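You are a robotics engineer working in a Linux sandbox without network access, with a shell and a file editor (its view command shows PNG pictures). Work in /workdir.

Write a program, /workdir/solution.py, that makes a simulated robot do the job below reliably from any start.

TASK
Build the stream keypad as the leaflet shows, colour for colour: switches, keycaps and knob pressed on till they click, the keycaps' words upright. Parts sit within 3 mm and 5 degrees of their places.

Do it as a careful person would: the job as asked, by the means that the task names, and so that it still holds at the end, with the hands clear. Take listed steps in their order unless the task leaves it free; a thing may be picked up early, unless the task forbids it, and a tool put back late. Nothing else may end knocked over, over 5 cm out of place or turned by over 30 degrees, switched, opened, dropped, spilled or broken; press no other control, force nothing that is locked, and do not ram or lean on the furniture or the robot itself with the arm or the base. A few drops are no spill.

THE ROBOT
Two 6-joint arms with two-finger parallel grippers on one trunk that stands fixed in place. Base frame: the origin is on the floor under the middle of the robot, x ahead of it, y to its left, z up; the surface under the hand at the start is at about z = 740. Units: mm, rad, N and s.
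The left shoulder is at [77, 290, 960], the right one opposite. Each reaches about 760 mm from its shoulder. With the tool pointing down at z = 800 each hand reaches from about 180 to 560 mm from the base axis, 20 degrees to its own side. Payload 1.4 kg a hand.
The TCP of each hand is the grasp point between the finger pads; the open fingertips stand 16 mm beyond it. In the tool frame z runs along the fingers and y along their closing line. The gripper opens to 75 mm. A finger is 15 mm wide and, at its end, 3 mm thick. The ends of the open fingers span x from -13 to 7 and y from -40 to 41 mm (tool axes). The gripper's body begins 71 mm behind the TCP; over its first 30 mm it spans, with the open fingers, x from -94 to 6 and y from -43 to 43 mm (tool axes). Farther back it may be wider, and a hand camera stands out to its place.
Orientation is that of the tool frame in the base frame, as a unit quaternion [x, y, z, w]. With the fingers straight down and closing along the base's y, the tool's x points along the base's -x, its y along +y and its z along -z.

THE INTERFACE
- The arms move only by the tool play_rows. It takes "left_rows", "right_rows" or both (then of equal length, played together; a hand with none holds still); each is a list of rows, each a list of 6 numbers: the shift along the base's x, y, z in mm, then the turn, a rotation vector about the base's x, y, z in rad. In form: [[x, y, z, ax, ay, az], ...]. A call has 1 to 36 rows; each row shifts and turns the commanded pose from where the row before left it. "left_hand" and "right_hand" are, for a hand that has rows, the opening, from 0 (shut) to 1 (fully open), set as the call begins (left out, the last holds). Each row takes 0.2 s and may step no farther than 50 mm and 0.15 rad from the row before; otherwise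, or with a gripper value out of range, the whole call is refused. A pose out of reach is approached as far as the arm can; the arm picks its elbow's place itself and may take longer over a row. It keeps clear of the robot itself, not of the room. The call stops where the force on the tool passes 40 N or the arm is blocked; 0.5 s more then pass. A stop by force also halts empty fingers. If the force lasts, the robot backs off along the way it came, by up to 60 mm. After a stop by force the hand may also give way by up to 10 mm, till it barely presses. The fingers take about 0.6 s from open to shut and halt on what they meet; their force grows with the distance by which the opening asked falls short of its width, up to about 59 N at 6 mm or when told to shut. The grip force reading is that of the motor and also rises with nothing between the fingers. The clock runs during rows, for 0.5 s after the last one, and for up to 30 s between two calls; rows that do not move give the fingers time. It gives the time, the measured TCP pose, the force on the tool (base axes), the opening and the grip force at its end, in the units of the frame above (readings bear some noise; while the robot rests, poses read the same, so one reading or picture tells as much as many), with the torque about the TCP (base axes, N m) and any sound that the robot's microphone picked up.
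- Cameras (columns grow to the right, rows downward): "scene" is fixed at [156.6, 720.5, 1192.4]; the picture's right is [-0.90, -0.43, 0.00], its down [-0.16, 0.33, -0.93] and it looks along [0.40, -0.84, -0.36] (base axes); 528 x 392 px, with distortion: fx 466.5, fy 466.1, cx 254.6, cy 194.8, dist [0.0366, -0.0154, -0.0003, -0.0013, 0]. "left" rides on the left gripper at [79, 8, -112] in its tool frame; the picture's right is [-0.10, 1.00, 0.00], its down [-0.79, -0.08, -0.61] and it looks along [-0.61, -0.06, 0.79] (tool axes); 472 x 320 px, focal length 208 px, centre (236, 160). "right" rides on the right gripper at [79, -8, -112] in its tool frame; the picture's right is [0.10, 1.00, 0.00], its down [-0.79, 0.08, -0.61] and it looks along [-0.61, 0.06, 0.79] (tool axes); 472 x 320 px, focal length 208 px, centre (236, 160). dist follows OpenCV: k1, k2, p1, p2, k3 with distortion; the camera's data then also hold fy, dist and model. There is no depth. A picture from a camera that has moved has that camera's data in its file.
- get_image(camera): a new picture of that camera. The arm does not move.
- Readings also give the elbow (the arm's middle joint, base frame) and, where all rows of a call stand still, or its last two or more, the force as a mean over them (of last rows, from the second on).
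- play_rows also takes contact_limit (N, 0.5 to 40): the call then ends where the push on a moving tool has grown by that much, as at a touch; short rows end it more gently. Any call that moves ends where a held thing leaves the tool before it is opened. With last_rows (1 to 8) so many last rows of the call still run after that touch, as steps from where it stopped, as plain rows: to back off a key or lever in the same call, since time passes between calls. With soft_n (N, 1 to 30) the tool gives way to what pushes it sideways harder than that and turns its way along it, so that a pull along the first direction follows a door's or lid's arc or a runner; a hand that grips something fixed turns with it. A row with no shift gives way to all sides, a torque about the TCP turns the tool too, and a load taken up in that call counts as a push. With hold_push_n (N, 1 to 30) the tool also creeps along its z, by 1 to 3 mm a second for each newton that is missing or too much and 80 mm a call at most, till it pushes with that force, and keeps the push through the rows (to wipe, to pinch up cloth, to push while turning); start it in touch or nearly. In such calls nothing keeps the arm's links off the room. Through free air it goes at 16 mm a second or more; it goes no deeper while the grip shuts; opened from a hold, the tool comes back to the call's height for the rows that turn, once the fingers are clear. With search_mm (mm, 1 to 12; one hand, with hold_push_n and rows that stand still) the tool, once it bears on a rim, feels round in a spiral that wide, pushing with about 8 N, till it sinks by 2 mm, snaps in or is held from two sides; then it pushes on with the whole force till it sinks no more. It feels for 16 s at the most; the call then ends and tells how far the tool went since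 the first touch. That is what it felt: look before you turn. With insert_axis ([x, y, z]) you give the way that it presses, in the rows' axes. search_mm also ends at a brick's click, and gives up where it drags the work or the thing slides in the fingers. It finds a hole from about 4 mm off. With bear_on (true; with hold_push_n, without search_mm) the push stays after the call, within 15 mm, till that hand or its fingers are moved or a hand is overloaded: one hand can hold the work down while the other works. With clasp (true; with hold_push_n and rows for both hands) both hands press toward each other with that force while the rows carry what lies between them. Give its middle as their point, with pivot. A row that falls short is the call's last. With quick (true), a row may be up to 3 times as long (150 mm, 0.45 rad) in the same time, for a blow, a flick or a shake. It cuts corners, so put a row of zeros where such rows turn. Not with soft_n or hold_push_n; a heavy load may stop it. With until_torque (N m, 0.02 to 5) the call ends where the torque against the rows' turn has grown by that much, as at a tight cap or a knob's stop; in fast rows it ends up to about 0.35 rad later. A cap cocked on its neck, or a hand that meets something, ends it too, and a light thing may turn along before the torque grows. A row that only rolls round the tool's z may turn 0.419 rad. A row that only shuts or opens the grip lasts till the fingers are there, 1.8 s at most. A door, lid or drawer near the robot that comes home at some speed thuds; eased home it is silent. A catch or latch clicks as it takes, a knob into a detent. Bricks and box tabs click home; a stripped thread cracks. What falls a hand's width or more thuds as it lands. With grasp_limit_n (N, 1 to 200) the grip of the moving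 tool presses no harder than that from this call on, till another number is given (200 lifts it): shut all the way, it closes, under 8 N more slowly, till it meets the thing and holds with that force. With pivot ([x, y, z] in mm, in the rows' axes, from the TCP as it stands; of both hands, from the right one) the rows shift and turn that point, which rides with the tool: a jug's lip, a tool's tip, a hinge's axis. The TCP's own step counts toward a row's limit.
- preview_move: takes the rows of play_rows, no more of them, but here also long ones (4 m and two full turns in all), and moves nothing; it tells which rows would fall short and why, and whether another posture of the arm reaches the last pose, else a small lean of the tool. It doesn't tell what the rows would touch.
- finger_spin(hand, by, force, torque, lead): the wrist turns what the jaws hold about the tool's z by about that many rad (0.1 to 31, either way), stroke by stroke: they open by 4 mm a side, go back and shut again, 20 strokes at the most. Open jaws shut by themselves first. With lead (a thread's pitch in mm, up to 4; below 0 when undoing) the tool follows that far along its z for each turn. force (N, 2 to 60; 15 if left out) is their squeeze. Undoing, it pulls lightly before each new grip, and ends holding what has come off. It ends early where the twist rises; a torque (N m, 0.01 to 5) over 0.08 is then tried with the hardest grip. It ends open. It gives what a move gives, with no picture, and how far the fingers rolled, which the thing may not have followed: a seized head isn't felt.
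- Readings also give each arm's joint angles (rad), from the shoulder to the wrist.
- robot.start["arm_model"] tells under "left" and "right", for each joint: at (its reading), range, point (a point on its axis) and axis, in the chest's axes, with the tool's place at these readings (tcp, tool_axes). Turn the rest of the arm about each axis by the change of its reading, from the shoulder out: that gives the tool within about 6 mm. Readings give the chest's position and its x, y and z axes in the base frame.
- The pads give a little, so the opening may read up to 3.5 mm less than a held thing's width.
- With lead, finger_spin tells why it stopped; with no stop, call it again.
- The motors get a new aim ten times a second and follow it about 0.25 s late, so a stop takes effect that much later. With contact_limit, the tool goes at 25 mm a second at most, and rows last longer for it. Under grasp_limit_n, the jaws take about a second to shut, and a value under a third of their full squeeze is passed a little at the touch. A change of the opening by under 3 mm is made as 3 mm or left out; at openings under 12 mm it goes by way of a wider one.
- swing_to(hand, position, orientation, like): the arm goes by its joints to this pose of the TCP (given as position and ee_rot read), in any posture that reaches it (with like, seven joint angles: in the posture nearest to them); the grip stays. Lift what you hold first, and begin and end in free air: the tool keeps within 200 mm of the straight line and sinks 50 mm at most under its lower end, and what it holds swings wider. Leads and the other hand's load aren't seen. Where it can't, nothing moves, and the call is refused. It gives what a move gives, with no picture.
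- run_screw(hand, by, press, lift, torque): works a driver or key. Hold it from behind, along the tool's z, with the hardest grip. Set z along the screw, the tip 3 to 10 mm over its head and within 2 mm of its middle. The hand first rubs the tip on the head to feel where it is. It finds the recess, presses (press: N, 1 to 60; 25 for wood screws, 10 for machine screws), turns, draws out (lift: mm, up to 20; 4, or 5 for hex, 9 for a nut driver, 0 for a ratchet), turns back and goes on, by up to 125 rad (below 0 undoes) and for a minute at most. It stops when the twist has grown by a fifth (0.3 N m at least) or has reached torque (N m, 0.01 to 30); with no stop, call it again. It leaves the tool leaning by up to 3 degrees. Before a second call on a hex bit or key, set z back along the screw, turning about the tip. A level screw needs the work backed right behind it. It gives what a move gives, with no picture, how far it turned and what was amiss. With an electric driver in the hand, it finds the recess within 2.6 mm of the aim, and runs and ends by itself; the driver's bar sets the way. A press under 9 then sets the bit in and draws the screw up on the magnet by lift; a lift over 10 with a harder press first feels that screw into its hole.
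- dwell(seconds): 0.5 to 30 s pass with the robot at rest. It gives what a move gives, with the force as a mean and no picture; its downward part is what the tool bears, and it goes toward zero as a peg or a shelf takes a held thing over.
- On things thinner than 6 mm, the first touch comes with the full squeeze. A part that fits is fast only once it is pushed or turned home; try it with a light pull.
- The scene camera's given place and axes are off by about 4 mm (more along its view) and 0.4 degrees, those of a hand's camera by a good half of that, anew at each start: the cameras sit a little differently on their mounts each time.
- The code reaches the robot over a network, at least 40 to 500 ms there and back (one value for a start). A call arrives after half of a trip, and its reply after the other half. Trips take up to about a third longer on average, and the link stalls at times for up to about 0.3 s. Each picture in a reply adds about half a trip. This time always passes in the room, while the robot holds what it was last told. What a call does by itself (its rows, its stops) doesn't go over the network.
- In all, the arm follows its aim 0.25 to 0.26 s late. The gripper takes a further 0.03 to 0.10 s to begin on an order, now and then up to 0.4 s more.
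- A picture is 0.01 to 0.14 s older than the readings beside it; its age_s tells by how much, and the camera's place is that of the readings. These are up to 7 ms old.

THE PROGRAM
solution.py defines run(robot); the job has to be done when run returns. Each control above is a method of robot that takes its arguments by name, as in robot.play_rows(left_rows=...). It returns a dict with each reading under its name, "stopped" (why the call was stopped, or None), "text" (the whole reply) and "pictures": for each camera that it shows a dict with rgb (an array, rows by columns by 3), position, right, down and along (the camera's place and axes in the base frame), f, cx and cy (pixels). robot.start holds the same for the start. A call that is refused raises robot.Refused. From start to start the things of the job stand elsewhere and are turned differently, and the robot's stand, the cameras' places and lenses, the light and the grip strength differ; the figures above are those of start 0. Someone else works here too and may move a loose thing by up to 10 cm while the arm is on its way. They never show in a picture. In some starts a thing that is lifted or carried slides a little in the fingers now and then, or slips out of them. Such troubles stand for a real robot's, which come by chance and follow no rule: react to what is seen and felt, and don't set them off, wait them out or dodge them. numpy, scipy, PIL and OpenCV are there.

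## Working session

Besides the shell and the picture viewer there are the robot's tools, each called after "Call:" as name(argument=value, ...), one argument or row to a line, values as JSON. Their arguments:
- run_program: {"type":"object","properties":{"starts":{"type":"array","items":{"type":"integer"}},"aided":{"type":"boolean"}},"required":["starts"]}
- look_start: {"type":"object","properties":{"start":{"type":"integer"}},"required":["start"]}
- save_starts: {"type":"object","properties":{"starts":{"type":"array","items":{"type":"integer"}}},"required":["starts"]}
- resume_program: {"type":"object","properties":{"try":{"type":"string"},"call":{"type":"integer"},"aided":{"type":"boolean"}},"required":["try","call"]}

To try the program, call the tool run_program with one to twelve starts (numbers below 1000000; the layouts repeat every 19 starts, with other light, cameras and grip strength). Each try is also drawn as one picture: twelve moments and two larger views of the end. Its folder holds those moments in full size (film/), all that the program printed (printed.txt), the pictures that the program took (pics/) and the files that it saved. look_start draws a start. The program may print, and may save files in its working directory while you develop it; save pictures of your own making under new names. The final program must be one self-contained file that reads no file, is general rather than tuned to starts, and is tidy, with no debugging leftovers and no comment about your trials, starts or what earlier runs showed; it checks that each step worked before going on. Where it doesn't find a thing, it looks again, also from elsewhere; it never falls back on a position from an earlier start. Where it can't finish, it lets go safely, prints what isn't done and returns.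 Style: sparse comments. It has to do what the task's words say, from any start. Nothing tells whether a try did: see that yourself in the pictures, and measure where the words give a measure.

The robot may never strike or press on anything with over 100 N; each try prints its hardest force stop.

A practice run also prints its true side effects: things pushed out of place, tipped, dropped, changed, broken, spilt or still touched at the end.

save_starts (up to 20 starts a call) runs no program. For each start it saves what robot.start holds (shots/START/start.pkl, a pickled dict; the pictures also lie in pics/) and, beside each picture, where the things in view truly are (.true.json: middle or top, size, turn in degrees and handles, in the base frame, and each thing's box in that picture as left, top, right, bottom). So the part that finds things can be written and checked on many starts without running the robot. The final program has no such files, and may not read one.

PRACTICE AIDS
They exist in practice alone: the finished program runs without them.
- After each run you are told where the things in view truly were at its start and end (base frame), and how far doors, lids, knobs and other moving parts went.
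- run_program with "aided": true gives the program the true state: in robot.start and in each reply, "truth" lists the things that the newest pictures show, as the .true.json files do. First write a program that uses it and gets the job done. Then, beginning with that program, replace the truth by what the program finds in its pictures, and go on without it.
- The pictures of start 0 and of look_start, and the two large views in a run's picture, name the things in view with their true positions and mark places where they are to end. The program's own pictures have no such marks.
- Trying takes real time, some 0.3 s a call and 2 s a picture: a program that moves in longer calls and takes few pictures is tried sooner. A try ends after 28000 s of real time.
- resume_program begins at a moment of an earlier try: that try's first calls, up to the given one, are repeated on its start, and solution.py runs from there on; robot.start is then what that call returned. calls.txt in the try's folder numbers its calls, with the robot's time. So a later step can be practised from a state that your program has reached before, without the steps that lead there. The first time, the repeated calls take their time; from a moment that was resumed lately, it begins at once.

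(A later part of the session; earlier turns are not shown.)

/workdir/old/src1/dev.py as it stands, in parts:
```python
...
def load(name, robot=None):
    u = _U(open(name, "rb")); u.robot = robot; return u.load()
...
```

```bash
cd /workdir && cat src/flat.py && cat t29.py t28.py lg.py && cat rep.py
```

```text
TABLE, MAT, RIM, CASE_TOP = 740.0, 749.0, 757.0, 769.1
ROW, PITCH, SHAFT = -17.5, 24.0, 88.0
PLATE, HOLE, RAILS = (86.0, 14.0, 5.0), 7.1, 757.0
SOCKETS, PINS = ROW + PITCH * (np.arange(6) - 2.5), (ROW - 78, ROW + 78)

BOARD_EDGES = np.vstack(
    [flipped(outline(0, -0.5, 268.2, 153, MAT, LIGHT, 10, trim=5, sigma=0.6))]
    + [edge((u, -148, MAT), (u, 148, MAT), LIGHT, 12, line=50) for u in range(-250, 251, 50)]
    + [edge((-262, v, MAT), (262, v, MAT), LIGHT, 12, line=50) for v in range(-100, 101, 50)])
CASE_OUTLINE = outline(0, 0, 108.9, 38.9, CASE_TOP, LIGHT, 6, trim=5, sigma=0.8)
CASE_EDGES = np.vstack([CASE_OUTLINE, outline(ROW, 0, 86.55, 16.4, CASE_TOP, GREEN, 4)]
                       + [outline(u, 0, 6.75, 6.75, CASE_TOP, LIGHT, 4, line=10) for u in SOCKETS])
PLATE_BOX = box(0, 0, *PLATE[:2], 0, PLATE[2])
PLATE_UNDERSIDE = np.mgrid[-1:1:44j, -1:1:7j, 0:1].reshape(3, -1).T * PLATE


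def frame(place):
    return rot([0, 0, place[2]]), np.array([place[0], place[1], 0.0])


def facing(axes):
    """Of a thing's two like turns, the one whose y points away from the robot."""
    return axes @ rot(UP * np.pi * (axes[0, 1] < 0))


def placed(points, place):
    R, t = frame(place)
    return np.asarray(points, float) @ R.T + t


def plate_edges(eye):
    """The plate's outline, which is vague where a side shows, and the rims that hide a hole's wall from eye."""
    (a, b, thick), out = PLATE, []
    corners = [(-a, -b), (a, -b), (a, b), (-a, b)]
    for i, near in enumerate((eye[1] < -b, eye[0] > a, eye[1] > b, eye[0] < -a)):
        z = thick * (0.5 if near else 1)
        out.append(edge((*corners[i], z), (*corners[i - 3], z), BRASS, 4, sigma=1.5 if near else 0.35)[1:-1])
    for u in SOCKETS - ROW:
        rim = flipped(outline(u, 0, HOLE, HOLE, thick, BRASS, 3, trim=2.5))
        near = [eye[1] < -HOLE, eye[0] > u + HOLE, eye[1] > HOLE, eye[0] < u - HOLE]
        out.append(rim[np.repeat(near, len(rim) // 4)])
    return np.vstack(out)


def seated_edges(eye):
    """The case with the plate on it, which hides the far edge of the circuit board."""
    side = np.sign(eye[1])
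    near = edge((ROW + 84 * side, 16.4 * side, CASE_TOP), (ROW - 84 * side, 16.4 * side, CASE_TOP), GREEN, 4)
    seat = [ROW, 0, CASE_TOP]
    return np.vstack([CASE_OUTLINE, near, moved(plate_edges(eye - seat), np.eye(3), seat)])


def usable(view, edges, reach):
    """Thin lines are sought only from close by or where they show far apart, vague edges only from afar."""
    sight = view.at - edges[:, :3]
    apart = edges[:, 7] * view.f[0] * sight[:, 2] / np.linalg.norm(sight, axis=1) / np.linalg.norm(np.cross(sight, edges[:, 3:6]), axis=1)
    return ((edges[:, 7] == 0) | (reach < np.maximum(4.5, apart / 4))) & ((edges[:, 8] < 1.2) | (reach > 2.5))


def seek_rectangle(view, score, z, a, b, band, turns):
    """The best place for a level rectangle of half sides a and b that scores higher than its surround."""
    cell = 4.0 if a > 150 else 2.0
    x, y = np.meshgrid(np.arange(150, 900, cell), np.arange(-500, 600, cell))
    points = np.stack([x, y, np.full_like(x, z)], -1)
    pixels = view.pixel(points)
    known = (sample(view.gripper, pixels) == 0) & (pixels > 1).all(-1) & (pixels < view.size - 2).all(-1)
    level = sample(score.astype(np.float32), pixels) * known
    n = int((np.hypot(a, b) + band) / cell)
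    dx, dy = np.meshgrid(*[np.arange(-n, n + 1) * cell] * 2)
    best = (-np.inf, None)
    for turn in turns:
        c, s = np.cos(turn), np.sin(turn)
        out = np.maximum(np.abs(c * dx + s * dy) - a, np.abs(c * dy - s * dx) - b)
        kernel = np.where(np.abs(out) < band, -np.sign(out), 0).astype(np.float32)
        reply = cv2.filter2D(level, -1, kernel / np.abs(kernel).sum(), borderType=cv2.BORDER_CONSTANT)
        k = np.unravel_index(reply.argmax(), reply.shape)
        if reply[k] > best[0]:
            best = (float(reply[k]), np.array([x[k], y[k], turn]))
    return best


def register(belief, view, things, reaches, offset=0):
    """Corrects the belief by the edges in one picture. things(view) lists name, edges and mask for each thing.
    Gives, for each, how many samples were in view and how many of them fit."""
    arm, prior, info = view.arm, belief.mean.copy(), np.linalg.inv(belief.cov)
    belief.mean = prior + offset
    for reach in reaches:
        arm.place_camera(view)
        found = []
        for name, edges, hidden in things(view):
            there = moved(edges, *frame(belief[name]))
            sight = view.at - there[:, :3]
            use = usable(view, there, reach) & (sight[:, 2] > 0.17 * np.linalg.norm(sight, axis=1))
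            found.append((name, edges[use], *find_edges(view, there[use], reach, hidden)))
        loose = max(1.0, reach / 2.5)
        for _ in range(4):
            rate = arm.place_camera(view)
            A, b, tally = info.copy(), info @ (belief.mean - prior), {}
            for name, edges, pixels, normal, weight, seen in found:
                points = placed(edges[:, :3], belief[name])
                miss = ((view.pixel(points) - pixels) * normal).sum(1)
                g = pixel_rate(view, points, normal)
                J = -np.c_[g, np.cross(points - view.p, g)] @ rate
                J[:, belief.slot[name]] = np.c_[g[:, :2], np.cross(points - frame(belief[name])[1], g)[:, 2]]
                w = 0.25 * weight / loose ** 2 / (1 + (miss / (0.7 * loose)) ** 2) ** 2
                A += J.T @ (J * w[:, None])
                b += J.T @ (w * miss)
                tally[name] = (int(seen.sum()), int(((np.abs(miss) < 0.8) & (weight > 0)).sum()))
            belief.mean = belief.mean - np.linalg.solve(A, b)
    arm.place_camera(view)
    view.found = found
    return tally, np.linalg.inv(A)


def sight_part(belief, view, seen):
    """Corrects the belief by where a picture shows the part that is being taken, and gives the part's place."""
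    pixel, rate = view.pixel(seen), view.arm.place_camera(view)
    belief.fade("part", 1, [0.3, 0.3])
    for _ in range(2):
        point = np.r_[belief["part"], seen[2]]
        g, miss = pixel_rate(view, np.array([point, point]), np.eye(2)), view.pixel(point) - pixel
        J = -np.c_[g, np.cross(point - view.p, g)] @ rate
        J[:, belief.slot["part"]] = g[:, :2]
        spread = J @ belief.cov @ J.T + 0.6 ** 2 * np.eye(2)
        if miss @ np.linalg.solve(spread, miss) < 16:
            break
        belief.reset("part", seen[:2], [20, 20])
    gain = belief.cov @ J.T @ np.linalg.inv(spread)
    belief.mean, belief.cov = belief.mean - gain @ miss, belief.cov - gain @ spread @ gain.T
    view.arm.place_camera(view)
    return np.r_[belief["part"], seen[2]]


def fit_plate(view, p, R, sigma, hidden, reaches=(6, 4, 3, 2)):
    """The share of the plate's edges that fit one picture, and its pose in all six ways."""
    x, sigma = np.zeros(6), np.array(sigma, float)
    for reach in reaches:
        S = rot(x[3:]) @ R
        edges = plate_edges((view.at - p - x[:3]) @ S)
        edges = edges[usable(view, moved(edges, S, p + x[:3]), reach)]
        pixels, normal, weight, seen = find_edges(view, moved(edges, S, p + x[:3]), reach, hidden)
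        loose = max(1.0, reach / 2.5)
        for _ in range(4):
            arms = edges[:, :3] @ (rot(x[3:]) @ R).T
            miss = ((view.pixel(arms + p + x[:3]) - pixels) * normal).sum(1)
            g = pixel_rate(view, arms + p + x[:3], normal)
            J = np.c_[g, np.cross(arms, g)]
            w = 0.25 * weight / loose ** 2 / (1 + (miss / (0.7 * loose)) ** 2) ** 2
            x -= np.linalg.solve(J.T @ (J * w[:, None]) + np.diag(sigma ** -2), J.T @ (w * miss) + x / sigma ** 2)
    return ((np.abs(miss) < 0.8) & (weight > 0)).sum() / (seen.sum() + 15), p + x[:3], rot(x[3:]) @ R
from lib2 import *
np.set_printoptions(precision=2,suppress=True,linewidth=200)
for s in list(range(19))+[20,22,23,24,25,26,29,31]:
    st=pickle.load(open(f'shots/{s}/start.pkl','rb'))
    T={t['name']:t for t in things_of(json.load(open(f'shots/{s}/pics/000_scene.true.json')))}
    c=np.array(T['switch plate']['centre'])
    if c[0]<690: continue
    side='left' if c[1]>0 else 'right'; k=Kinematics(st['arm_model'][side],np.array(st['chest position']))
    a,b=k.point[2]-k.point[1],k.point[3]-k.point[2]; n=k.axis[2]; a,b=a-n*(a@n),b-n*(b@n)
    sing=k.at[2]-np.arctan2(np.cross(a,b)@n,a@b); k.lo[2]=sing+.02
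    out=[]
    for yaw in (0,8):
      for lean in np.array([44,47,50,53])*DEG:
        sg=np.sign(c[1]); R=tool_axes(-sg*yaw*DEG,lean); corner=np.r_[c[0]+4.3*(np.tan(lean)-1/np.tan(lean))/2,c[1]+sg*76.5,762-4.3]
        p=corner-R@[5.9,0,TIP]; q,m=k.inverse(p,R,np.r_[-heading(p-k.point[0]),1.2,1.5,.8,np.pi/2,0])
        L=np.linalg.norm(a)+np.linalg.norm(b); out.append(-m if m>.3 else L*(1-np.cos((q[2]-sing)/2)))
    print(s,c,st['chest position'],'sing %.3f'%sing,np.linalg.norm(a).round(),np.linalg.norm(b).round(),np.round(out))
from rep import *
import lib2
np.set_printoptions(precision=3,suppress=True,linewidth=200)
run,tag,a,b=sys.argv[1],sys.argv[2],int(sys.argv[3]),int(sys.argv[4])
J,raw=replay(run,tag); raw.stop=b
lib2.dbg=lambda *a: None
_a=Arm.answer
def ans(self,reply):
    aim=self.aim.copy(); sent=self.sent[0].copy()
    try: return _a(self,reply)
    finally:
        if raw.n>=a: print(raw.n,self.name[0],'aim',aim,'got',self.q-aim,'cmd',sent.round(),'meas',np.array(reply[self.name+'_position'])-sent.round(),'true',self.pose()[0].round(),'F',self.force,'bias',self.bias)
Arm.answer=ans
print([ (x.kin.lo,x.kin.hi) for x in J.bench.arms][0])
try: J.go_on()
except End as e: print(e)
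import pickle,sys,glob,numpy as np
np.set_printoptions(precision=1,suppress=True,linewidth=200)
L=pickle.load(open(glob.glob(f'runs/{sys.argv[1]}*/log.pkl')[0],'rb'))['log']
n0=int(open(glob.glob(f'runs/{sys.argv[1]}*/out.txt')[0]).read().split('RESUME ')[1].split()[0]) if 'RESUME ' in open(glob.glob(f'runs/{sys.argv[1]}*/out.txt')[0]).read() else 0
a,b=int(sys.argv[2]),int(sys.argv[3])
for i,(n,kw,r) in enumerate(L,n0+1):
    if not a<=i<=b: continue
    if n=='get_image': print(i,'img',r.get('heard','')); continue
    for h in ('left','right'):
        if h+'_rows' in kw or kw.get('hand')==h:
            rows=np.array(kw.get(h+"_rows",np.zeros((1,6)))); kw={k:v for k,v in kw.items() if not isinstance(v,(list,str)) or "rows" in k}
            print(i,h[0],len(rows),rows.sum(0)*[1,1,1,57,57,57],{k:round(v,2) for k,v in kw.items() if 'rows' not in k} or '','->',r[h+'_position'],'F',r[h+'_force'],'w',r[h+'_gripper_width'],'q',r[h+'_joint angles'],r['stopped'] or '',r.get('heard',''))
# replay of a recorded run: Replay(run, tag) gives a Job at that checkpoint whose robot repeats the recorded replies
from lib2 import *
import lib2
class End(BaseException): pass
class Raw:
    class Refused(Exception): pass
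    def __init__(s,run):
        s.d=glob.glob(f'/workdir/runs/{run}')[0]; s.L=pickle.load(open(s.d+'/log.pkl','rb'))['log']; s.M=metas(run); s.n=0; s.stop=1e9
        s.start=pickle.load(open('/workdir/shots/%d/start.pkl'%(int(run.split('start')[1])%19),'rb'))
    def __getattr__(s,name):
        if name.startswith('__'): raise AttributeError(name)
        def call(**kw):
            if s.n>=min(len(s.L),s.stop) or s.L[s.n][0]!=name: raise End(s.n+1,name)
            r=dict(s.L[s.n][2]); s.n+=1
            if name=='get_image':
                m=s.M[s.n]; pic=json.load(open(m['file'][:-4]+'.json')); pic['rgb']=cv2.imread(m['file'])[:,:,::-1].copy()
                r['pictures']={kw['camera']:pic}; r['truth']=m['truth']
            return r
        return call
def replay(run,tag):
    raw=Raw(run); spy=lib2.SPY=Spy(raw); J=resume(spy,f'{run}/ck_{tag}.pkl'); raw.n=spy.n
    lib2.dbg=lambda *a: print(spy.n,*a)
    B=J.bench
    if 'plate' in B.__dict__: B.plate=B.__dict__.pop('plate')
    if 'part' not in J.bench.belief.slot: J.bench.belief.reset('part',0,[20,20])
    return J,raw
if __name__=='__main__':
    J,raw=replay(sys.argv[1],sys.argv[2]); raw.stop=int(sys.argv[3]) if sys.argv[3:] else 1e9
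    try: J.go_on()
    except End as e: print('end',e)
```

```bash
cd /workdir && cp -r src src_051 && awk '$1>=335 && $1<=400' runs/051_start53/out.txt | cut -c1-260 | head -70; python3 lg.py 051_start53 345 384 | cut -c1-330
```

```text
335   track [0.4 1.4 0. ] 0.5 area -27 gain 217  [(86, 83), (7, 5)] | ERR [0.7 1.7 0.4] dyaw -0 tilt 0/0
335     sighted [ 0. -0. -0.]
335   hold [ 3.6  0.  22.4] planned [ 3.9  0.  22.3] turn [-0.2  0.2 -0.5] {'board': (86, 83), 'case': (7, 5)}
335   lost purple [415.  370.6 749. ]
340   hover 12 [-1.4 -0.3 -1.5] [-0.7 -0.1  2.4]
342   hover 6 [-0.1 -1.3  0.1] [-0.7  0.5  0.9]
344   hover 6 [ 0.5 -0.   0.3] [-0.2 -0.4  1. ]
345   landed [-1.  -1.5  4.6] [-1.6 -0.7  1.8]
347   touch [-0.5 -0.2] [-0.7 -1.8  1.7] [-1.1  0.   7.9] 13.2 {'board': (223, 196), 'case': (147, 118)} TRUE du 1 dv -0 h 1 yaw 0 tilt 0 []
348   press 7 True [ 2.9 -1.9  6.3] 13.2 []
349   press 13 True [ 2.4 -1.6 10.2] 13.2 []
350   press 19 True [ 2.5 -2.8 16.1] 13.2 []
351   pressed [ 0.  -1.1  4.9] TRUE du 1 dv -0 h 1 yaw 0 tilt 1
356 STOP left stopped in row 9 (left hand): the force on the tool passed its limit at 40 N (the readings are from after the stop); the commanded pose is now the measured one [ 2.8 -1.9 -0.1]
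356 TROUBLE the left arm was stopped on its way ['    arm.go(path + [end], opening=opening)', '    raise Trouble("the %s arm was stopped on its way" % self.name)']
358 STOP left stopped in row 6 (left hand): the force on the tool passed its limit at 40 N (the readings are from after the stop); the commanded pose is now the measured one [-3.1  2.8  0.8]
361   refit {'board': (234, 30), 'case': (156, 26)}
361   refitted {'board': (268, 225), 'case': (157, 58)}
363 TROUBLE the case is no longer where it was ['    seen(self.bench.look(arm, (8, 5, 3, 2)))', '    raise Trouble("the case is no longer where it was")']
368 STOP left stopped in row 2 (left hand): the force on the tool passed its limit at 40 N (the readings are from after the stop); the commanded pose is now the measured one [-22.7  14.2  -0.2]
368 TROUBLE the left arm was stopped on its way ['    arm.go(path + [end], opening=opening)', '    raise Trouble("the %s arm was stopped on its way" % self.name)']
370 STOP left stopped in row 5 (left hand): the force on the tool passed its limit at 40 N (the readings are from after the stop); the commanded pose is now the measured one [ 6.8 -3.3  0.7]
371 MOUNTED purple switch ['snap'] TRUE du 0 dv 1 h 0 yaw 0 tilt 0
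371 CKPT purpleswitch 371 cpu 63
372 STOP left stopped in row 4 (left hand): the force on the tool passed its limit at 40 N (the readings are from after the stop); the commanded pose is now the measured one [-3.5  2.6  4.3]
372 TROUBLE the left arm was stopped on its way ['    arm.go(path + [end], opening=opening)', '    raise Trouble("the %s arm was stopped on its way" % self.name)']
374 STOP left stopped in row 6 (left hand): the force on the tool passed its limit at 40 N (the readings are from after the stop); the commanded pose is now the measured one [-0.4 -0.5  1.7]
376 STOP left stopped in row 4 (left hand): the force on the tool passed its limit at 41 N (the readings are from after the stop); the commanded pose is now the measured one [-2.3  1.5  1.1]
376 TROUBLE the left arm was stopped on its way ['    arm.go(path + [end], opening=opening)', '    raise Trouble("the %s arm was stopped on its way" % self.name)']
378 STOP left stopped in row 6 (left hand): the force on the tool passed its limit at 40 N (the readings are from after the stop); the commanded pose is now the measured one [ 0.  -0.4  2.2]
380 STOP left stopped in row 5 (left hand): the force on the tool passed its limit at 46 N (the readings are from after the stop); the commanded pose is now the measured one [-2.2  1.7  2.7]
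380 TROUBLE the left arm was stopped on its way ['    arm.go(path + [end], opening=opening)', '    raise Trouble("the %s arm was stopped on its way" % self.name)']
382 STOP left stopped in row 7 (left hand): the force on the tool passed its limit at 40 N (the readings are from after the stop); the commanded pose is now the measured one [ 1.8 -0.5  1.6]
385   seen orange keycap left [323.8 311.9 740. ] areas [451.] gains [1211.] margin 121 [ 1.  -0.   0.5 -0. ] | ERR [1.9 1.5 0.5] dyaw -1 tilt 0/0
387   seen orange keycap left [323.9 312.  740. ] areas [453. 411.] gains [1213. 1126.] margin 143 [ 2.3 -0.   1.  -0. ] | ERR [1.8 1.6 0.5] dyaw 1 tilt 0/0
389   seen orange switch left [278.2 141.5 740. ] areas [260.] gains [610.] margin 46  | ERR [0.9 0.4 0.4] dyaw 2 tilt 0/0
391   seen orange switch left [278.2 140.5 740. ] areas [261. 304.] gains [607. 816.] margin 44  | ERR [ 0.9 -0.5  0.4] dyaw 1 tilt 0/0
391 plan orange switch cost 0.4 right direct opening 25.3 hold [ 3.9  0.  22.3] tool z [ 0.2  0.2 -1. ] yaw 50
394   track [1.6 1.5 0. ] -2.2 area 206 gain 602  [(119, 96), (51, 51)] | ERR [2.5 0.9 0.4] dyaw -1 tilt 0/0
394     sighted [-1.  -0.9 -0. ]
396   track [0.7 1.1 0. ] -0.4 area 197 gain 618  [(74, 59), (47, 43)] | ERR [2.3 1.2 0.3] dyaw -1 tilt 0/0
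396     sighted [-0.5 -0.8  0. ]
396   hover 24 [2.5 0.2 1.6] [-0.7 -0.2  1.2]
398   track [0.4 0.1 0. ] 1.2 area 195 gain 563  [(49, 37), (44, 43)] | ERR [2.3 0.6 0.4] dyaw -0 tilt 0/0
398     sighted [-0.3 -0.1 -0. ]
398   hover 18 [0.2 0.8 0.6] [-0.9  0.   2.2]
399   at part [1.  0.1 0.3] [-1.3  0.8  2.3]
400   gripped 13.3 [-0.5 -0.1  5. ]
345 l 13 [-0.5  0.1 -8.4  0.2  0.1  0.1]  -> [469.3, 5.5, 805.0] F [-1.6, -0.7, 1.8] w 13.2 q [0.634, 0.86, 0.0, 1.304, 0.627, 1.735, 0.534]  
346 l 6 [-17.2  11.9 -23.5   2.7   4.1  -0.1]  -> [468.4, 4.8, 800.3] F [-1.4, 0.3, 7.8] w 13.2 q [0.634, 0.869, 0.0, 1.306, 0.621, 1.728, 0.534]  
347 img 
348 l 6 [ 0.4 -9.1 18.7 -1.  -2.5  0.6]  -> [466.8, 2.2, 802.3] F [3.0, -1.4, 6.1] w 13.2 q [0.641, 0.862, 0.0, 1.312, 0.614, 1.731, 0.541]  
349 l 6 [-17.5  12.8 -22.4   2.9   4.1  -0.1]  -> [465.2, 2.2, 799.9] F [2.1, -1.0, 9.5] w 13.2 q [0.642, 0.862, 0.0, 1.323, 0.607, 1.731, 0.545]  
350 l 6 [-17.9  13.  -20.2   2.8   3.9  -0.1]  -> [463.5, 1.9, 798.0] F [2.5, -2.8, 16.1] w 13.2 q [0.642, 0.866, 0.0, 1.323, 0.609, 1.73, 0.545]  
351 l 6 [ 48.9 -35.5  62.7  -8.1 -11.3   0.3]  -> [467.6, 2.7, 804.2] F [3.2, -2.3, 1.5] w 13.2 q [0.641, 0.85, 0.0, 1.328, 0.6, 1.738, 0.545]  
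352 l 4 [0. 0. 0. 0. 0. 0.] {'left_hand': 0.24} -> [467.4, 2.8, 804.1] F [3.2, -0.2, -0.4] w 18.1 q [0.641, 0.85, 0.0, 1.328, 0.602, 1.738, 0.545]  
353 l 8 [ 8.5  0.5 43.5 -1.8 -1.3  0.5]  -> [466.7, 7.9, 827.0] F [0.0, -0.1, -2.4] w 18.1 q [0.634, 0.813, 0.0, 1.297, 0.679, 1.737, 0.543]  
354 l 1 [0. 0. 0. 0. 0. 0.]  -> [466.0, 7.1, 825.7] F [-0.8, -1.0, 0.1] w 18.1 q [0.635, 0.817, 0.0, 1.297, 0.679, 1.737, 0.543]  
355 l 12 [ 4.8  1.9 -2.2  1.6 18.5 -1. ] {'left_hand': 0.09} -> [515.6, -22.6, 857.8] F [-3.7, 2.0, 3.5] w 6.6 q [0.576, 1.246, 0.0, 0.353, 1.215, 1.559, 0.496]  
356 l 14 [ 1.4  2.8 -4.9  0.1  0.2  0.1]  -> [498.4, -7.8, 839.7] F [2.8, -1.9, -0.1] w 6.4 q [0.574, 1.192, 0.0, 0.52, 1.194, 1.576, 0.506] stopped in row 9 (left hand): the force on the tool passed its limit at 40 N (the readings are from after the stop); the commanded pose is now the measured one 
357 l 4 [0. 0. 0. 0. 0. 0.] {'left_hand': 0.17} -> [501.2, -9.3, 840.7] F [6.0, -3.6, -0.6] w 12.4 q [0.574, 1.204, 0.0, 0.492, 1.197, 1.576, 0.506]  
358 l 8 [-4.3 -0.8 14.1  0.8  0.6  0.6]  -> [489.1, -5.0, 814.9] F [-3.1, 2.8, 0.8] w 12.4 q [0.578, 1.234, 0.0, 0.532, 1.197, 1.574, 0.517] stopped in row 6 (left hand): the force on the tool passed its limit at 40 N (the readings are from after the stop); the commanded pose is now the measured one 
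359 l 1 [0. 0. 0. 0. 0. 0.]  -> [483.5, -1.6, 800.2] F [6.0, -3.4, -1.5] w 12.4 q [0.578, 1.267, 0.0, 0.525, 1.211, 1.574, 0.517]  
360 l 8 [-11.6   8.9  35.9   1.8  -3.   -1.1] {'left_hand': 0.09} -> [473.0, 9.5, 835.1] F [6.1, -4.5, -0.6] w 6.8 q [0.585, 1.091, 0.0, 0.73, 1.169, 1.616, 0.511]  
361 img 
362 l 6 [-22.7  17.9  50.    1.4  -0.9 -15.8] {'left_hand': 1.0} -> [456.4, 25.8, 894.3] F [1.5, 0.4, 0.5] w 75.0 q [0.597, 0.883, 0.0, 0.885, 1.175, 1.613, 0.248]  
363 img 
364 l 4 [0. 0. 0. 0. 0. 0.] {'left_hand': 1.0} -> [456.3, 25.6, 894.5] F [1.0, -1.0, 0.1] w 75.0 q [0.599, 0.883, 0.0, 0.885, 1.175, 1.613, 0.248]  
365 l 8 [ 3.1 10.4 10.4  1.8  1.5  2. ]  -> [456.6, 29.5, 918.5] F [-6.6, 4.3, -2.0] w 75.0 q [0.592, 0.899, 0.0, 0.759, 1.292, 1.614, 0.248]  
366 l 1 [0. 0. 0. 0. 0. 0.]  -> [455.8, 29.4, 918.2] F [-1.1, -0.1, -0.4] w 75.0 q [0.592, 0.902, 0.0, 0.756, 1.297, 1.614, 0.248]  
367 l 7 [ 16.8 -20.1 -91.4  -0.6   7.9  16.4] {'left_hand': 0.09} -> [513.3, -17.9, 853.6] F [-16.5, 12.2, 7.2] w 6.0 q [0.569, 1.23, 0.0, 0.398, 1.206, 1.559, 0.508]  snap
368 l 13 [-0.5  2.8 -6.9  0.5  0.3 -1.2]  -> [505.1, -13.4, 839.4] F [-22.7, 14.2, -0.2] w 6.0 q [0.571, 1.208, 0.0, 0.494, 1.173, 1.56, 0.506] stopped in row 2 (left hand): the force on the tool passed its limit at 40 N (the readings are from after the stop); the commanded pose is now the measured one 
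369 l 4 [0. 0. 0. 0. 0. 0.] {'left_hand': 0.16} -> [500.5, -10.3, 825.9] F [-6.0, 3.4, -2.9] w 12.1 q [0.571, 1.223, 0.0, 0.513, 1.169, 1.557, 0.506]  
370 l 8 [-10.7   2.7   0.1   2.    2.8   0.6]  -> [484.1, -2.5, 807.4] F [6.8, -3.3, 0.7] w 12.1 q [0.572, 1.246, 0.0, 0.541, 1.203, 1.555, 0.517] stopped in row 5 (left hand): the force on the tool passed its limit at 40 N (the readings are from after the stop); the commanded pose is now the measured one 
371 l 1 [0. 0. 0. 0. 0. 0.]  -> [487.5, -4.7, 805.8] F [2.6, -1.5, 1.1] w 12.1 q [0.572, 1.264, 0.0, 0.511, 1.206, 1.553, 0.517]  
372 l 24 [-96.9 304.5 -21.8   5.8 -18.3   3.7] {'left_hand': 0.8} -> [488.7, -9.2, 819.9] F [-3.5, 2.6, 4.3] w 60.5 q [0.572, 1.244, 0.0, 0.496, 1.218, 1.538, 0.522] stopped in row 4 (left hand): the force on the tool passed its limit at 40 N (the readings are from after the stop); the commanded pose is now the measured one 
373 l 4 [0. 0. 0. 0. 0. 0.] {'left_hand': 0.89} -> [485.0, -7.8, 812.6] F [-2.3, 0.9, -1.5] w 66.5 q [0.574, 1.257, 0.0, 0.501, 1.222, 1.536, 0.522]  
374 l 8 [-11.5  -1.7   7.3   0.8   2.8   0.3]  -> [483.9, -9.9, 813.8] F [-0.4, -0.5, 1.7] w 66.5 q [0.578, 1.236, 0.0, 0.538, 1.197, 1.534, 0.531] stopped in row 6 (left hand): the force on the tool passed its limit at 40 N (the readings are from after the stop); the commanded pose is now the measured one 
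375 l 1 [0. 0. 0. 0. 0. 0.]  -> [481.5, -8.2, 806.8] F [-1.1, 0.8, -1.2] w 66.5 q [0.578, 1.257, 0.0, 0.525, 1.21, 1.534, 0.531]  
376 l 24 [-96.8 311.9 -28.2   7.5 -18.1   3.5] {'left_hand': 0.8} -> [483.9, -4.4, 806.3] F [-2.3, 1.5, 1.1] w 59.6 q [0.572, 1.267, 0.0, 0.504, 1.223, 1.546, 0.529] stopped in row 4 (left hand): the force on the tool passed its limit at 41 N (the readings are from after the stop); the commanded pose is now the measured one 
377 l 4 [0. 0. 0. 0. 0. 0.] {'left_hand': 0.87} -> [483.4, -4.8, 806.5] F [-9.8, 6.5, -1.0] w 65.6 q [0.572, 1.258, 0.0, 0.52, 1.215, 1.541, 0.529]  
378 l 8 [-8.1 -3.7 15.1 -0.1  1.9  0.3]  -> [482.7, -7.1, 810.8] F [0.0, -0.4, 2.2] w 65.6 q [0.574, 1.232, 0.0, 0.557, 1.194, 1.539, 0.534] stopped in row 6 (left hand): the force on the tool passed its limit at 40 N (the readings are from after the stop); the commanded pose is now the measured one 
379 l 1 [0. 0. 0. 0. 0. 0.]  -> [473.9, -0.5, 792.4] F [6.8, -3.2, -0.3] w 65.7 q [0.574, 1.278, 0.0, 0.541, 1.225, 1.539, 0.534]  
380 l 24 [-95.6 309.  -25.3   7.1 -18.5   2.9] {'left_hand': 0.8} -> [489.5, -5.9, 814.7] F [-2.2, 1.7, 2.7] w 59.6 q [0.565, 1.255, 0.0, 0.497, 1.216, 1.538, 0.527] stopped in row 5 (left hand): the force on the tool passed its limit at 46 N (the readings are from after the stop); the commanded pose is now the measured one 
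381 l 4 [0. 0. 0. 0. 0. 0.] {'left_hand': 0.87} -> [484.6, -3.5, 806.8] F [-10.1, 6.9, -1.9] w 65.6 q [0.565, 1.257, 0.0, 0.524, 1.213, 1.534, 0.529]  
382 l 8 [-12.5  -0.9   7.    0.8   3.1   0.4]  -> [489.7, -8.6, 818.4] F [1.8, -0.5, 1.6] w 65.5 q [0.569, 1.225, 0.0, 0.541, 1.185, 1.532, 0.534] stopped in row 7 (left hand): the force on the tool passed its limit at 40 N (the readings are from after the stop); the commanded pose is now the measured one 
383 l 1 [0. 0. 0. 0. 0. 0.]  -> [481.2, -3.1, 800.4] F [6.9, -4.1, -1.0] w 65.6 q [0.569, 1.264, 0.0, 0.536, 1.208, 1.532, 0.534]  
384 l 24 [-102.6  310.6  -32.9    8.3  -17.2    2.8] {'left_hand': 0.8} -> [388.9, 298.0, 789.5] F [0.7, -0.7, 1.3] w 59.7 q [0.017, 0.293, 0.0, 2.356, 0.047, 1.587, -0.016]  
```

```bash
cd /workdir && grep -n "TROUBLE\|STOP\|MOUNTED\|NO CLICK\|CKPT" runs/051_start55/out.txt | cut -c1-170 | head -70
```

```text
16:22 CKPT start 22 cpu 15
29:44 TROUBLE the fingers do not get to their place ['    arm.reach(*hold.tool(*bench.on_case(0)), 2.5)', '    raise Trouble("the fingers do not get to their place")']
45:84 CKPT near 84 cpu 19
69:114 CKPT plate 114 cpu 21
111:171 MOUNTED red switch ['snap'] TRUE du 0 dv 0 h 0 yaw -1 tilt 0
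112:171 CKPT redswitch 171 cpu 30
124:191 TROUBLE the left arm does not get to [203. -15. 838.] ['    arm.go(path + [end], opening=opening)', '    raise Trouble("the %s arm does not get to %s" % (self.nam
150:241 TROUBLE the right arm does not get to [ 167. -151.  855.] ['    arm.go(path + [end], opening=opening)', '    raise Trouble("the %s arm does not get to %s" % (self
168:287 TROUBLE the yellow switch is not to be seen ['  File "solution.py", line 1931, in mount', '    raise Trouble("the %s %s is not to be seen" % (colour, solid.name))
177:305 TROUBLE the left arm does not get to [203. -16. 838.] ['    arm.go(path + [end], opening=opening)', '    raise Trouble("the %s arm does not get to %s" % (self.nam
188:334 TROUBLE the right arm does not get to [498. -21. 851.] ['    arm.go(path + [end], opening=opening)', '    raise Trouble("the %s arm does not get to %s" % (self.na
204:377 TROUBLE the right arm does not get to [ 167. -160.  855.] ['    arm.go(path + [end], opening=opening)', '    raise Trouble("the %s arm does not get to %s" % (self
223:426 TROUBLE the yellow switch is not to be seen ['  File "solution.py", line 1931, in mount', '    raise Trouble("the %s %s is not to be seen" % (colour, solid.name))
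247:478 TROUBLE the right arm does not get to [ 167. -157.  855.] ['    arm.go(path + [end], opening=opening)', '    raise Trouble("the %s arm does not get to %s" % (self
266:526 TROUBLE the yellow switch is not to be seen ['  File "solution.py", line 1931, in mount', '    raise Trouble("the %s %s is not to be seen" % (colour, solid.name))
289:580 TROUBLE the yellow switch is not to be seen ['  File "solution.py", line 1931, in mount', '    raise Trouble("the %s %s is not to be seen" % (colour, solid.name))
297:598 TROUBLE the left arm does not get to [202. -15. 838.] ['    arm.go(path + [end], opening=opening)', '    raise Trouble("the %s arm does not get to %s" % (self.nam
319:655 TROUBLE the yellow switch is not to be seen ['  File "solution.py", line 1931, in mount', '    raise Trouble("the %s %s is not to be seen" % (colour, solid.name))
328:678 TROUBLE the right arm does not get to [206.  -6. 833.] ['    arm.go(path + [end], opening=opening)', '    raise Trouble("the %s arm does not get to %s" % (self.na
339:711 TROUBLE the left arm does not get to [329. 433. 851.] ['    arm.go(path + [end], opening=opening)', '    raise Trouble("the %s arm does not get to %s" % (self.nam
340:714 CKPT yellowswitch 714 cpu 207
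376:755 MOUNTED blue switch ['snap'] TRUE du 0 dv 1 h 0 yaw -180 tilt 0
377:755 CKPT blueswitch 755 cpu 216
406:790 MOUNTED green switch ['snap'] TRUE du 1 dv 0 h 0 yaw 90 tilt 0
407:790 CKPT greenswitch 790 cpu 224
439:837 MOUNTED purple switch ['snap'] TRUE du 1 dv 0 h 0 yaw -90 tilt 0
440:837 CKPT purpleswitch 837 cpu 229
469:862 STOP right stopped in row 12 (right hand): the held thing left the tool; the commanded pose is now the measured one [0.  0.4 1.4]
470:862 TROUBLE something slipped out of the right hand ['    return all(self.answer(self.robot.play_rows(**{self.name + "_rows": rows[i:i + 36]}, **options))', '    rais
480:877 TROUBLE no grip reaches the orange switch ['    arm, hold, opening, direct = self.plan.taking(part, direct)', '    raise Trouble("no grip reaches the %s %s" % (pa
484:886 TROUBLE no grip reaches the orange switch ['    arm, hold, opening, direct = self.plan.taking(part, direct)', '    raise Trouble("no grip reaches the %s %s" % (pa
488:895 TROUBLE no grip reaches the orange switch ['    arm, hold, opening, direct = self.plan.taking(part, direct)', '    raise Trouble("no grip reaches the %s %s" % (pa
493:906 TROUBLE no grip reaches the orange switch ['    arm, hold, opening, direct = self.plan.taking(part, direct)', '    raise Trouble("no grip reaches the %s %s" % (pa
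497:915 TROUBLE no grip reaches the orange switch ['    arm, hold, opening, direct = self.plan.taking(part, direct)', '    raise Trouble("no grip reaches the %s %s" % (pa
501:924 TROUBLE no grip reaches the orange switch ['    arm, hold, opening, direct = self.plan.taking(part, direct)', '    raise Trouble("no grip reaches the %s %s" % (pa
505:933 TROUBLE no grip reaches the orange switch ['    arm, hold, opening, direct = self.plan.taking(part, direct)', '    raise Trouble("no grip reaches the %s %s" % (pa
510:942 TROUBLE no grip reaches the orange switch ['    arm, hold, opening, direct = self.plan.taking(part, direct)', '    raise Trouble("no grip reaches the %s %s" % (pa
515:953 TROUBLE no grip reaches the orange switch ['    arm, hold, opening, direct = self.plan.taking(part, direct)', '    raise Trouble("no grip reaches the %s %s" % (pa
519:962 TROUBLE no grip reaches the orange switch ['    arm, hold, opening, direct = self.plan.taking(part, direct)', '    raise Trouble("no grip reaches the %s %s" % (pa
523:971 TROUBLE no grip reaches the orange switch ['    arm, hold, opening, direct = self.plan.taking(part, direct)', '    raise Trouble("no grip reaches the %s %s" % (pa
527:981 TROUBLE no grip reaches the orange switch ['    arm, hold, opening, direct = self.plan.taking(part, direct)', '    raise Trouble("no grip reaches the %s %s" % (pa
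531:990 TROUBLE no grip reaches the orange switch ['    arm, hold, opening, direct = self.plan.taking(part, direct)', '    raise Trouble("no grip reaches the %s %s" % (pa
532:993 CKPT orangeswitch 993 cpu 349
585:1048 MOUNTED white keycap ['snap'] TRUE du 0 dv 0 h 12 yaw 0 tilt 0
586:1048 CKPT whitekeycap 1048 cpu 363
614:1081 MOUNTED orange keycap ['snap'] TRUE du 0 dv 1 h 12 yaw -1 tilt 0
615:1081 CKPT orangekeycap 1081 cpu 369
662:1133 MOUNTED red keycap ['snap'] TRUE du 1 dv 0 h 12 yaw 0 tilt 0
663:1133 CKPT redkeycap 1133 cpu 378
688:1163 MOUNTED blue keycap ['snap'] TRUE du 1 dv 0 h 12 yaw 0 tilt 0
689:1163 CKPT bluekeycap 1163 cpu 382
715:1194 MOUNTED teal knob ['snap'] TRUE du 0 dv 0 h 2 yaw 164 tilt 0
716:1194 CKPT tealknob 1194 cpu 389
```

```bash
cd /workdir && python3 t28.py 051_start53 greenswitch 351 360 2>&1 | cut -c1-330; python3 - <<'E'
import pickle,numpy as np
np.set_printoptions(precision=3,suppress=True,linewidth=200)
L=pickle.load(open('/workdir/runs/051_start53/log.pkl','rb'))['log']
for i in (353,354,355,356):
    n,kw,r=L[i-1]; print(i,n); 
    if 'left_rows' in kw: print(np.array(kw['left_rows']))
    else: print(kw)
    print(r['text'][:900])
E
```

```text
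(array([-2.583, -1.536,  0.035, -1.536,  0.035, -2.059]), array([3.019, 2.059, 3.054, 1.536, 3.107, 2.059]))
351 l aim [0.645 0.847 1.332 0.61  1.744 0.552] got [-0.004  0.003 -0.004 -0.01  -0.006 -0.007] cmd [464.   3. 804.] meas [ 3.6 -0.3  0.2] true [455.  27. 796.] F [ 2.38 -1.2   1.48] bias [-0.001 -0.003 -0.002  0.004 -0.001  0.004]
352 l aim [0.645 0.847 1.332 0.61  1.744 0.552] got [-0.004  0.003 -0.004 -0.008 -0.006 -0.007] cmd [464.   3. 804.] meas [ 3.4 -0.2  0.1] true [455.  27. 796.] F [ 2.77 -1.35 -0.09] bias [-0.001 -0.003 -0.002  0.004 -0.001  0.004]
353 l aim [0.629 0.784 1.273 0.695 1.73  0.55 ] got [ 0.004  0.029  0.024 -0.016  0.007 -0.007] cmd [473.   4. 847.] meas [ -6.3   3.9 -20. ] true [453.  29. 819.] F [ 0.  -0.1 -2.4] bias [-0.001 -0.003 -0.002  0.004 -0.001  0.004]
354 l aim [0.633 0.813 1.297 0.679 1.737 0.543] got [ 0.002  0.003 -0.001 -0.    -0.     0.   ] cmd [467.   8. 827.] meas [-1.  -0.9 -1.3] true [452.  29. 818.] F [-0.8 -1.   0.1] bias [-0.001 -0.003 -0.002  0.004 -0.001  0.004]
355 l aim [0.57  1.314 0.338 1.418 1.563 0.497] got [ 0.005 -0.068  0.015 -0.204 -0.003 -0.001] cmd [472.  10. 825.] meas [ 43.6 -32.6  32.8] true [501.  -3. 850.] F [-5.92  3.55  2.76] bias [-0.001 -0.003 -0.002  0.004 -0.001  0.004]
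356 l aim [0.564 1.313 0.359 1.402 1.563 0.492] got [ 0.01  -0.121  0.161 -0.209  0.013  0.014] cmd [473.  13. 820.] meas [ 25.4 -20.8  19.7] true [483.  12. 834.] F [ 2.8 -1.9 -0.1] bias [-0.001 -0.003 -0.002  0.004 -0.001  0.004]
Trying again: the left arm was stopped on its way
357 l aim [0.574 1.192 0.52  1.193 1.576 0.506] got [-0.     0.012 -0.027  0.004  0.    -0.   ] cmd [498.  -8. 840.] meas [ 3.2 -1.3  0.7] true [486.  10. 835.] F [ 5.73 -3.96 -0.29] bias [-0.001 -0.003 -0.002  0.004 -0.001  0.004]
358 l aim [0.581 1.345 0.151 1.426 1.586 0.523] got [-0.004 -0.111  0.381 -0.229 -0.012 -0.006] cmd [494.  -9. 854.] meas [ -4.9   4.  -39.1] true [474.  15. 811.] F [-3.1  2.8  0.8] bias [-0.001 -0.003 -0.002  0.004 -0.001  0.004]
359 l aim [0.578 1.234 0.532 1.197 1.574 0.517] got [ 0.     0.033 -0.007  0.014 -0.     0.   ] cmd [489.  -5. 815.] meas [ -5.5   3.4 -14.8] true [468.  18. 797.] F [ 6.  -3.4 -1.5] bias [-0.001 -0.003 -0.002  0.004 -0.001  0.004]
360 l aim [0.594 1.046 0.755 1.137 1.629 0.505] got [-0.009  0.045 -0.024  0.032 -0.013  0.006] cmd [478.   4. 851.] meas [ -5.    5.5 -15.9] true [459.  30. 832.] F [ 6.36 -4.03 -0.19] bias [-0.001 -0.003 -0.002  0.004 -0.001  0.004]
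(361, 'get_image')
353 play_rows
[[ 9.2   -0.    22.4   -0.031 -0.021  0.008]
 [-0.1    0.1    4.2   -0.    -0.    -0.   ]
 [-0.2    0.1    4.2   -0.    -0.    -0.   ]
 [-0.1    0.1    4.3   -0.    -0.    -0.   ]
 [-0.2    0.1    4.2   -0.    -0.001 -0.   ]
 [-0.1    0.1    2.9   -0.001  0.    -0.   ]
 [ 0.     0.     0.9    0.     0.    -0.   ]
 [-0.     0.     0.4    0.     0.    -0.   ]]
time: 742.3
left_position: [466.7, 7.9, 827.0]
left_ee_rot: [0.03, 0.981, -0.029, 0.19]
left_force: [0.0, -0.1, -2.4]
left_ft_torque: [0.0, -0.06, 0.0]
left_gripper_width: 18.1
left_gripper_force: 0.1
left_joint angles: [0.634, 0.813, 0.0, 1.297, 0.679, 1.737, 0.543]
left_elbow: [231.0, 175.0, 1140.9]
right_position: [266.4, -381.1, 943.3]
right_ee_rot: [0.005, 1.0, 0.009, 0.023]
right_force: [0.9, 0.1, 0.2]
right_ft_torque: [0.01, -0.01, -0.04]
right_gripper_width: 60.0
right_gripper_force: 0.1
right_joint angles: [-0.335, -0.058, 0.0, 2.021, 1.141, 1.538, -0.325]
right_elbow: [65.1, -301.9, 1223.9]
left joints allow a turn about the tool's z of: [2.618, -1.396]
chest position: [0.0, -0.1, 959.9]
chest axes: [[1.0, 0.0, 0.0], [0.0, 1.0, 0.0], [0.0, 0.0, 1.0]]
354 swing_to
{'hand': 'left', 'position': [466.70388376885194, 7.842591590052422, 826.9924140742252], 'orientation': [0.02964486443766329, 0.980829046747052, -0.028603284997136786, 0.1904663097692467], 'like': [0.634, 0.813, 0.0, 1.297, 0.679, 1.737, 0.543]}
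time: 743.1
left_position: [466.0, 7.1, 825.7]
left_ee_rot: [0.031, 0.981, -0.028, 0.189]
left_force: [-0.8, -1.0, 0.1]
left_ft_torque: [0.0, 0.01, 0.01]
left_gripper_width: 18.1
left_gripper_force: 0.1
left_joint angles: [0.635, 0.817, 0.0, 1.297, 0.679, 1.737, 0.543]
left_elbow: [230.9, 174.0, 1141.0]
right_position: [266.4, -381.1, 943.3]
right_ee_rot: [0.005, 1.0, 0.009, 0.023]
right_force: [0.3, -1.0, 0.1]
right_ft_torque: [-0.01, 0.03, -0.03]
right_gripper_width: 60.0
right_gripper_force: 0.1
right_joint angles: [-0.335, -0.058, 0.0, 2.021, 1.141, 1.538, -0.325]
right_elbow: [65.1, -301.9, 1223.9]
chest position: [0.0, -0.1, 959.9]
chest axes: [[1.0, 0.0, 0.0], [0.0, 1.0, 0.0], [0.0, 0.0, 1.0]]
355 play_rows
[[  2.5    -2.6    29.3    -0.017  -0.019   0.003]
 [  1.3     2.4   -28.1     0.034   0.086  -0.011]
 [  4.2    -2.5    -1.2     0.003   0.036  -0.003]
 [  2.9    -1.6    -1.2     0.003   0.037  -0.003]
 [  1.6    -0.6    -1.1     0.002   0.037  -0.002]
 [  0.2     0.3    -1.1     0.002   0.037  -0.001]
 [ -1.2     1.3    -0.6     0.001   0.037  -0.001]
 [ -2.6     2.1     0.9     0.      0.037   0.   ]
 [ -4.1     3.1     0.9    -0.      0.036   0.001]
 [  0.     -0.      0.     -0.      0.     -0.   ]
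 [  0.     -0.      0.     -0.      0.     -0.   ]
 [  0.     -0.      0.     -0.      0.     -0.   ]]
time: 746.3
left_position: [515.6, -22.6, 857.8]
left_ee_rot: [0.04, 0.986, -0.088, 0.138]
left_force: [-3.7, 2.0, 3.5]
left_mean force: [-5.92, 3.55, 2.76]
left_ft_torque: [-0.44, -0.87, 0.02]
left_gripper_width: 6.6
left_gripper_force: 0.1
left_joint angles: [0.576, 1.246, 0.0, 0.353, 1.215, 1.559, 0.496]
left_elbow: [287.1, 153.1, 1043.9]
right_position: [266.3, -381.1, 943.3]
right_ee_rot: [0.005, 1.0, 0.009, 0.023]
right_force: [0.1, -0.8, 0.7]
right_mean force: [0.42, 0.04, -0.23]
right_ft_torque: [0.0, -0.03, -0.06]
right_gripper_width: 60.0
right_gripper_force: 0.0
right_joint angles: [-0.335, -0.058, 0.0, 2.021, 1.141, 1.538, -0.325]
right_elbow: [65.1, -301.9, 1223.9]
left joints allow a turn about the tool's z of: [0.0, -1.571]
chest position: [-0.2, -0.0, 959.9]
chest axes: [[1.0, 0.0, 0.0002], [0.0, 1.0, -0.0001], [-0.0002, 0.0001, 1.0]]
356 play_rows
[[ 12.7    -6.     28.2    -0.043  -0.076   0.011]
 [ 12.7    -5.9    28.2    -0.044  -0.076   0.012]
 [-23.8    17.1     4.7     0.067   0.093   0.005]
 [ -5.9    -9.1    -0.2     0.007  -0.006  -0.003]
 [  0.     -0.     -0.      0.      0.      0.   ]
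 [  3.7     6.5     0.4    -0.017   0.012  -0.02 ]
 [  0.6     1.1     0.1    -0.003   0.002  -0.003]
 [ -0.      0.    -16.      0.012   0.018  -0.   ]
 [ -2.8     1.8   -26.      0.023   0.037  -0.   ]
 [  1.5    -1.     -8.1     0.      0.     -0.   ]
 [  1.4    -0.9    -8.1     0.      0.     -0.   ]
 [  1.     -0.6    -5.6     0.      0.     -0.   ]
 [  0.2    -0.1    -1.8     0.      0.     -0.   ]
 [  0.1    -0.1    -0.7     0.      0.     -0.   ]]
time: 748.6
left_position: [498.4, -7.8, 839.7]
left_ee_rot: [0.033, 0.992, -0.058, 0.103]
left_force: [2.8, -1.9, -0.1]
left_ft_torque: [0.02, 0.02, -0.02]
left_gripper_width: 6.4
left_gripper_force: 0.0
left_joint angles: [0.574, 1.192, 0.0, 0.52, 1.194, 1.576, 0.506]
left_elbow: [282.9, 156.0, 1058.1]
right_position: [266.5, -381.2, 943.2]
right_ee_rot: [0.005, 1.0, 0.009, 0.023]
right_force: [0.2, 0.1, -0.1]
right_ft_torque: [0.01, 0.04, -0.02]
right_gripper_width: 60.0
right_gripper_force: 0.0
right_joint angles: [-0.335, -0.058, 0.0, 2.021, 1.14, 1.539, -0.325]
right_elbow: [65.1, -301.9, 1223.9]
left joints allow a turn about the tool's z of: [2.618, -1.571]
chest position: [0.0, -0.1, 959.9]
chest axes: [[1.0, 0.0, 0.0], [0.0, 1.0, 0.0], [0.0, 0.0, 1.0]]
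stops so far: 1, the hardest at 40 N
stopped in row 9 (left hand): the force on the tool passed its limit at 40 N (the readings
```

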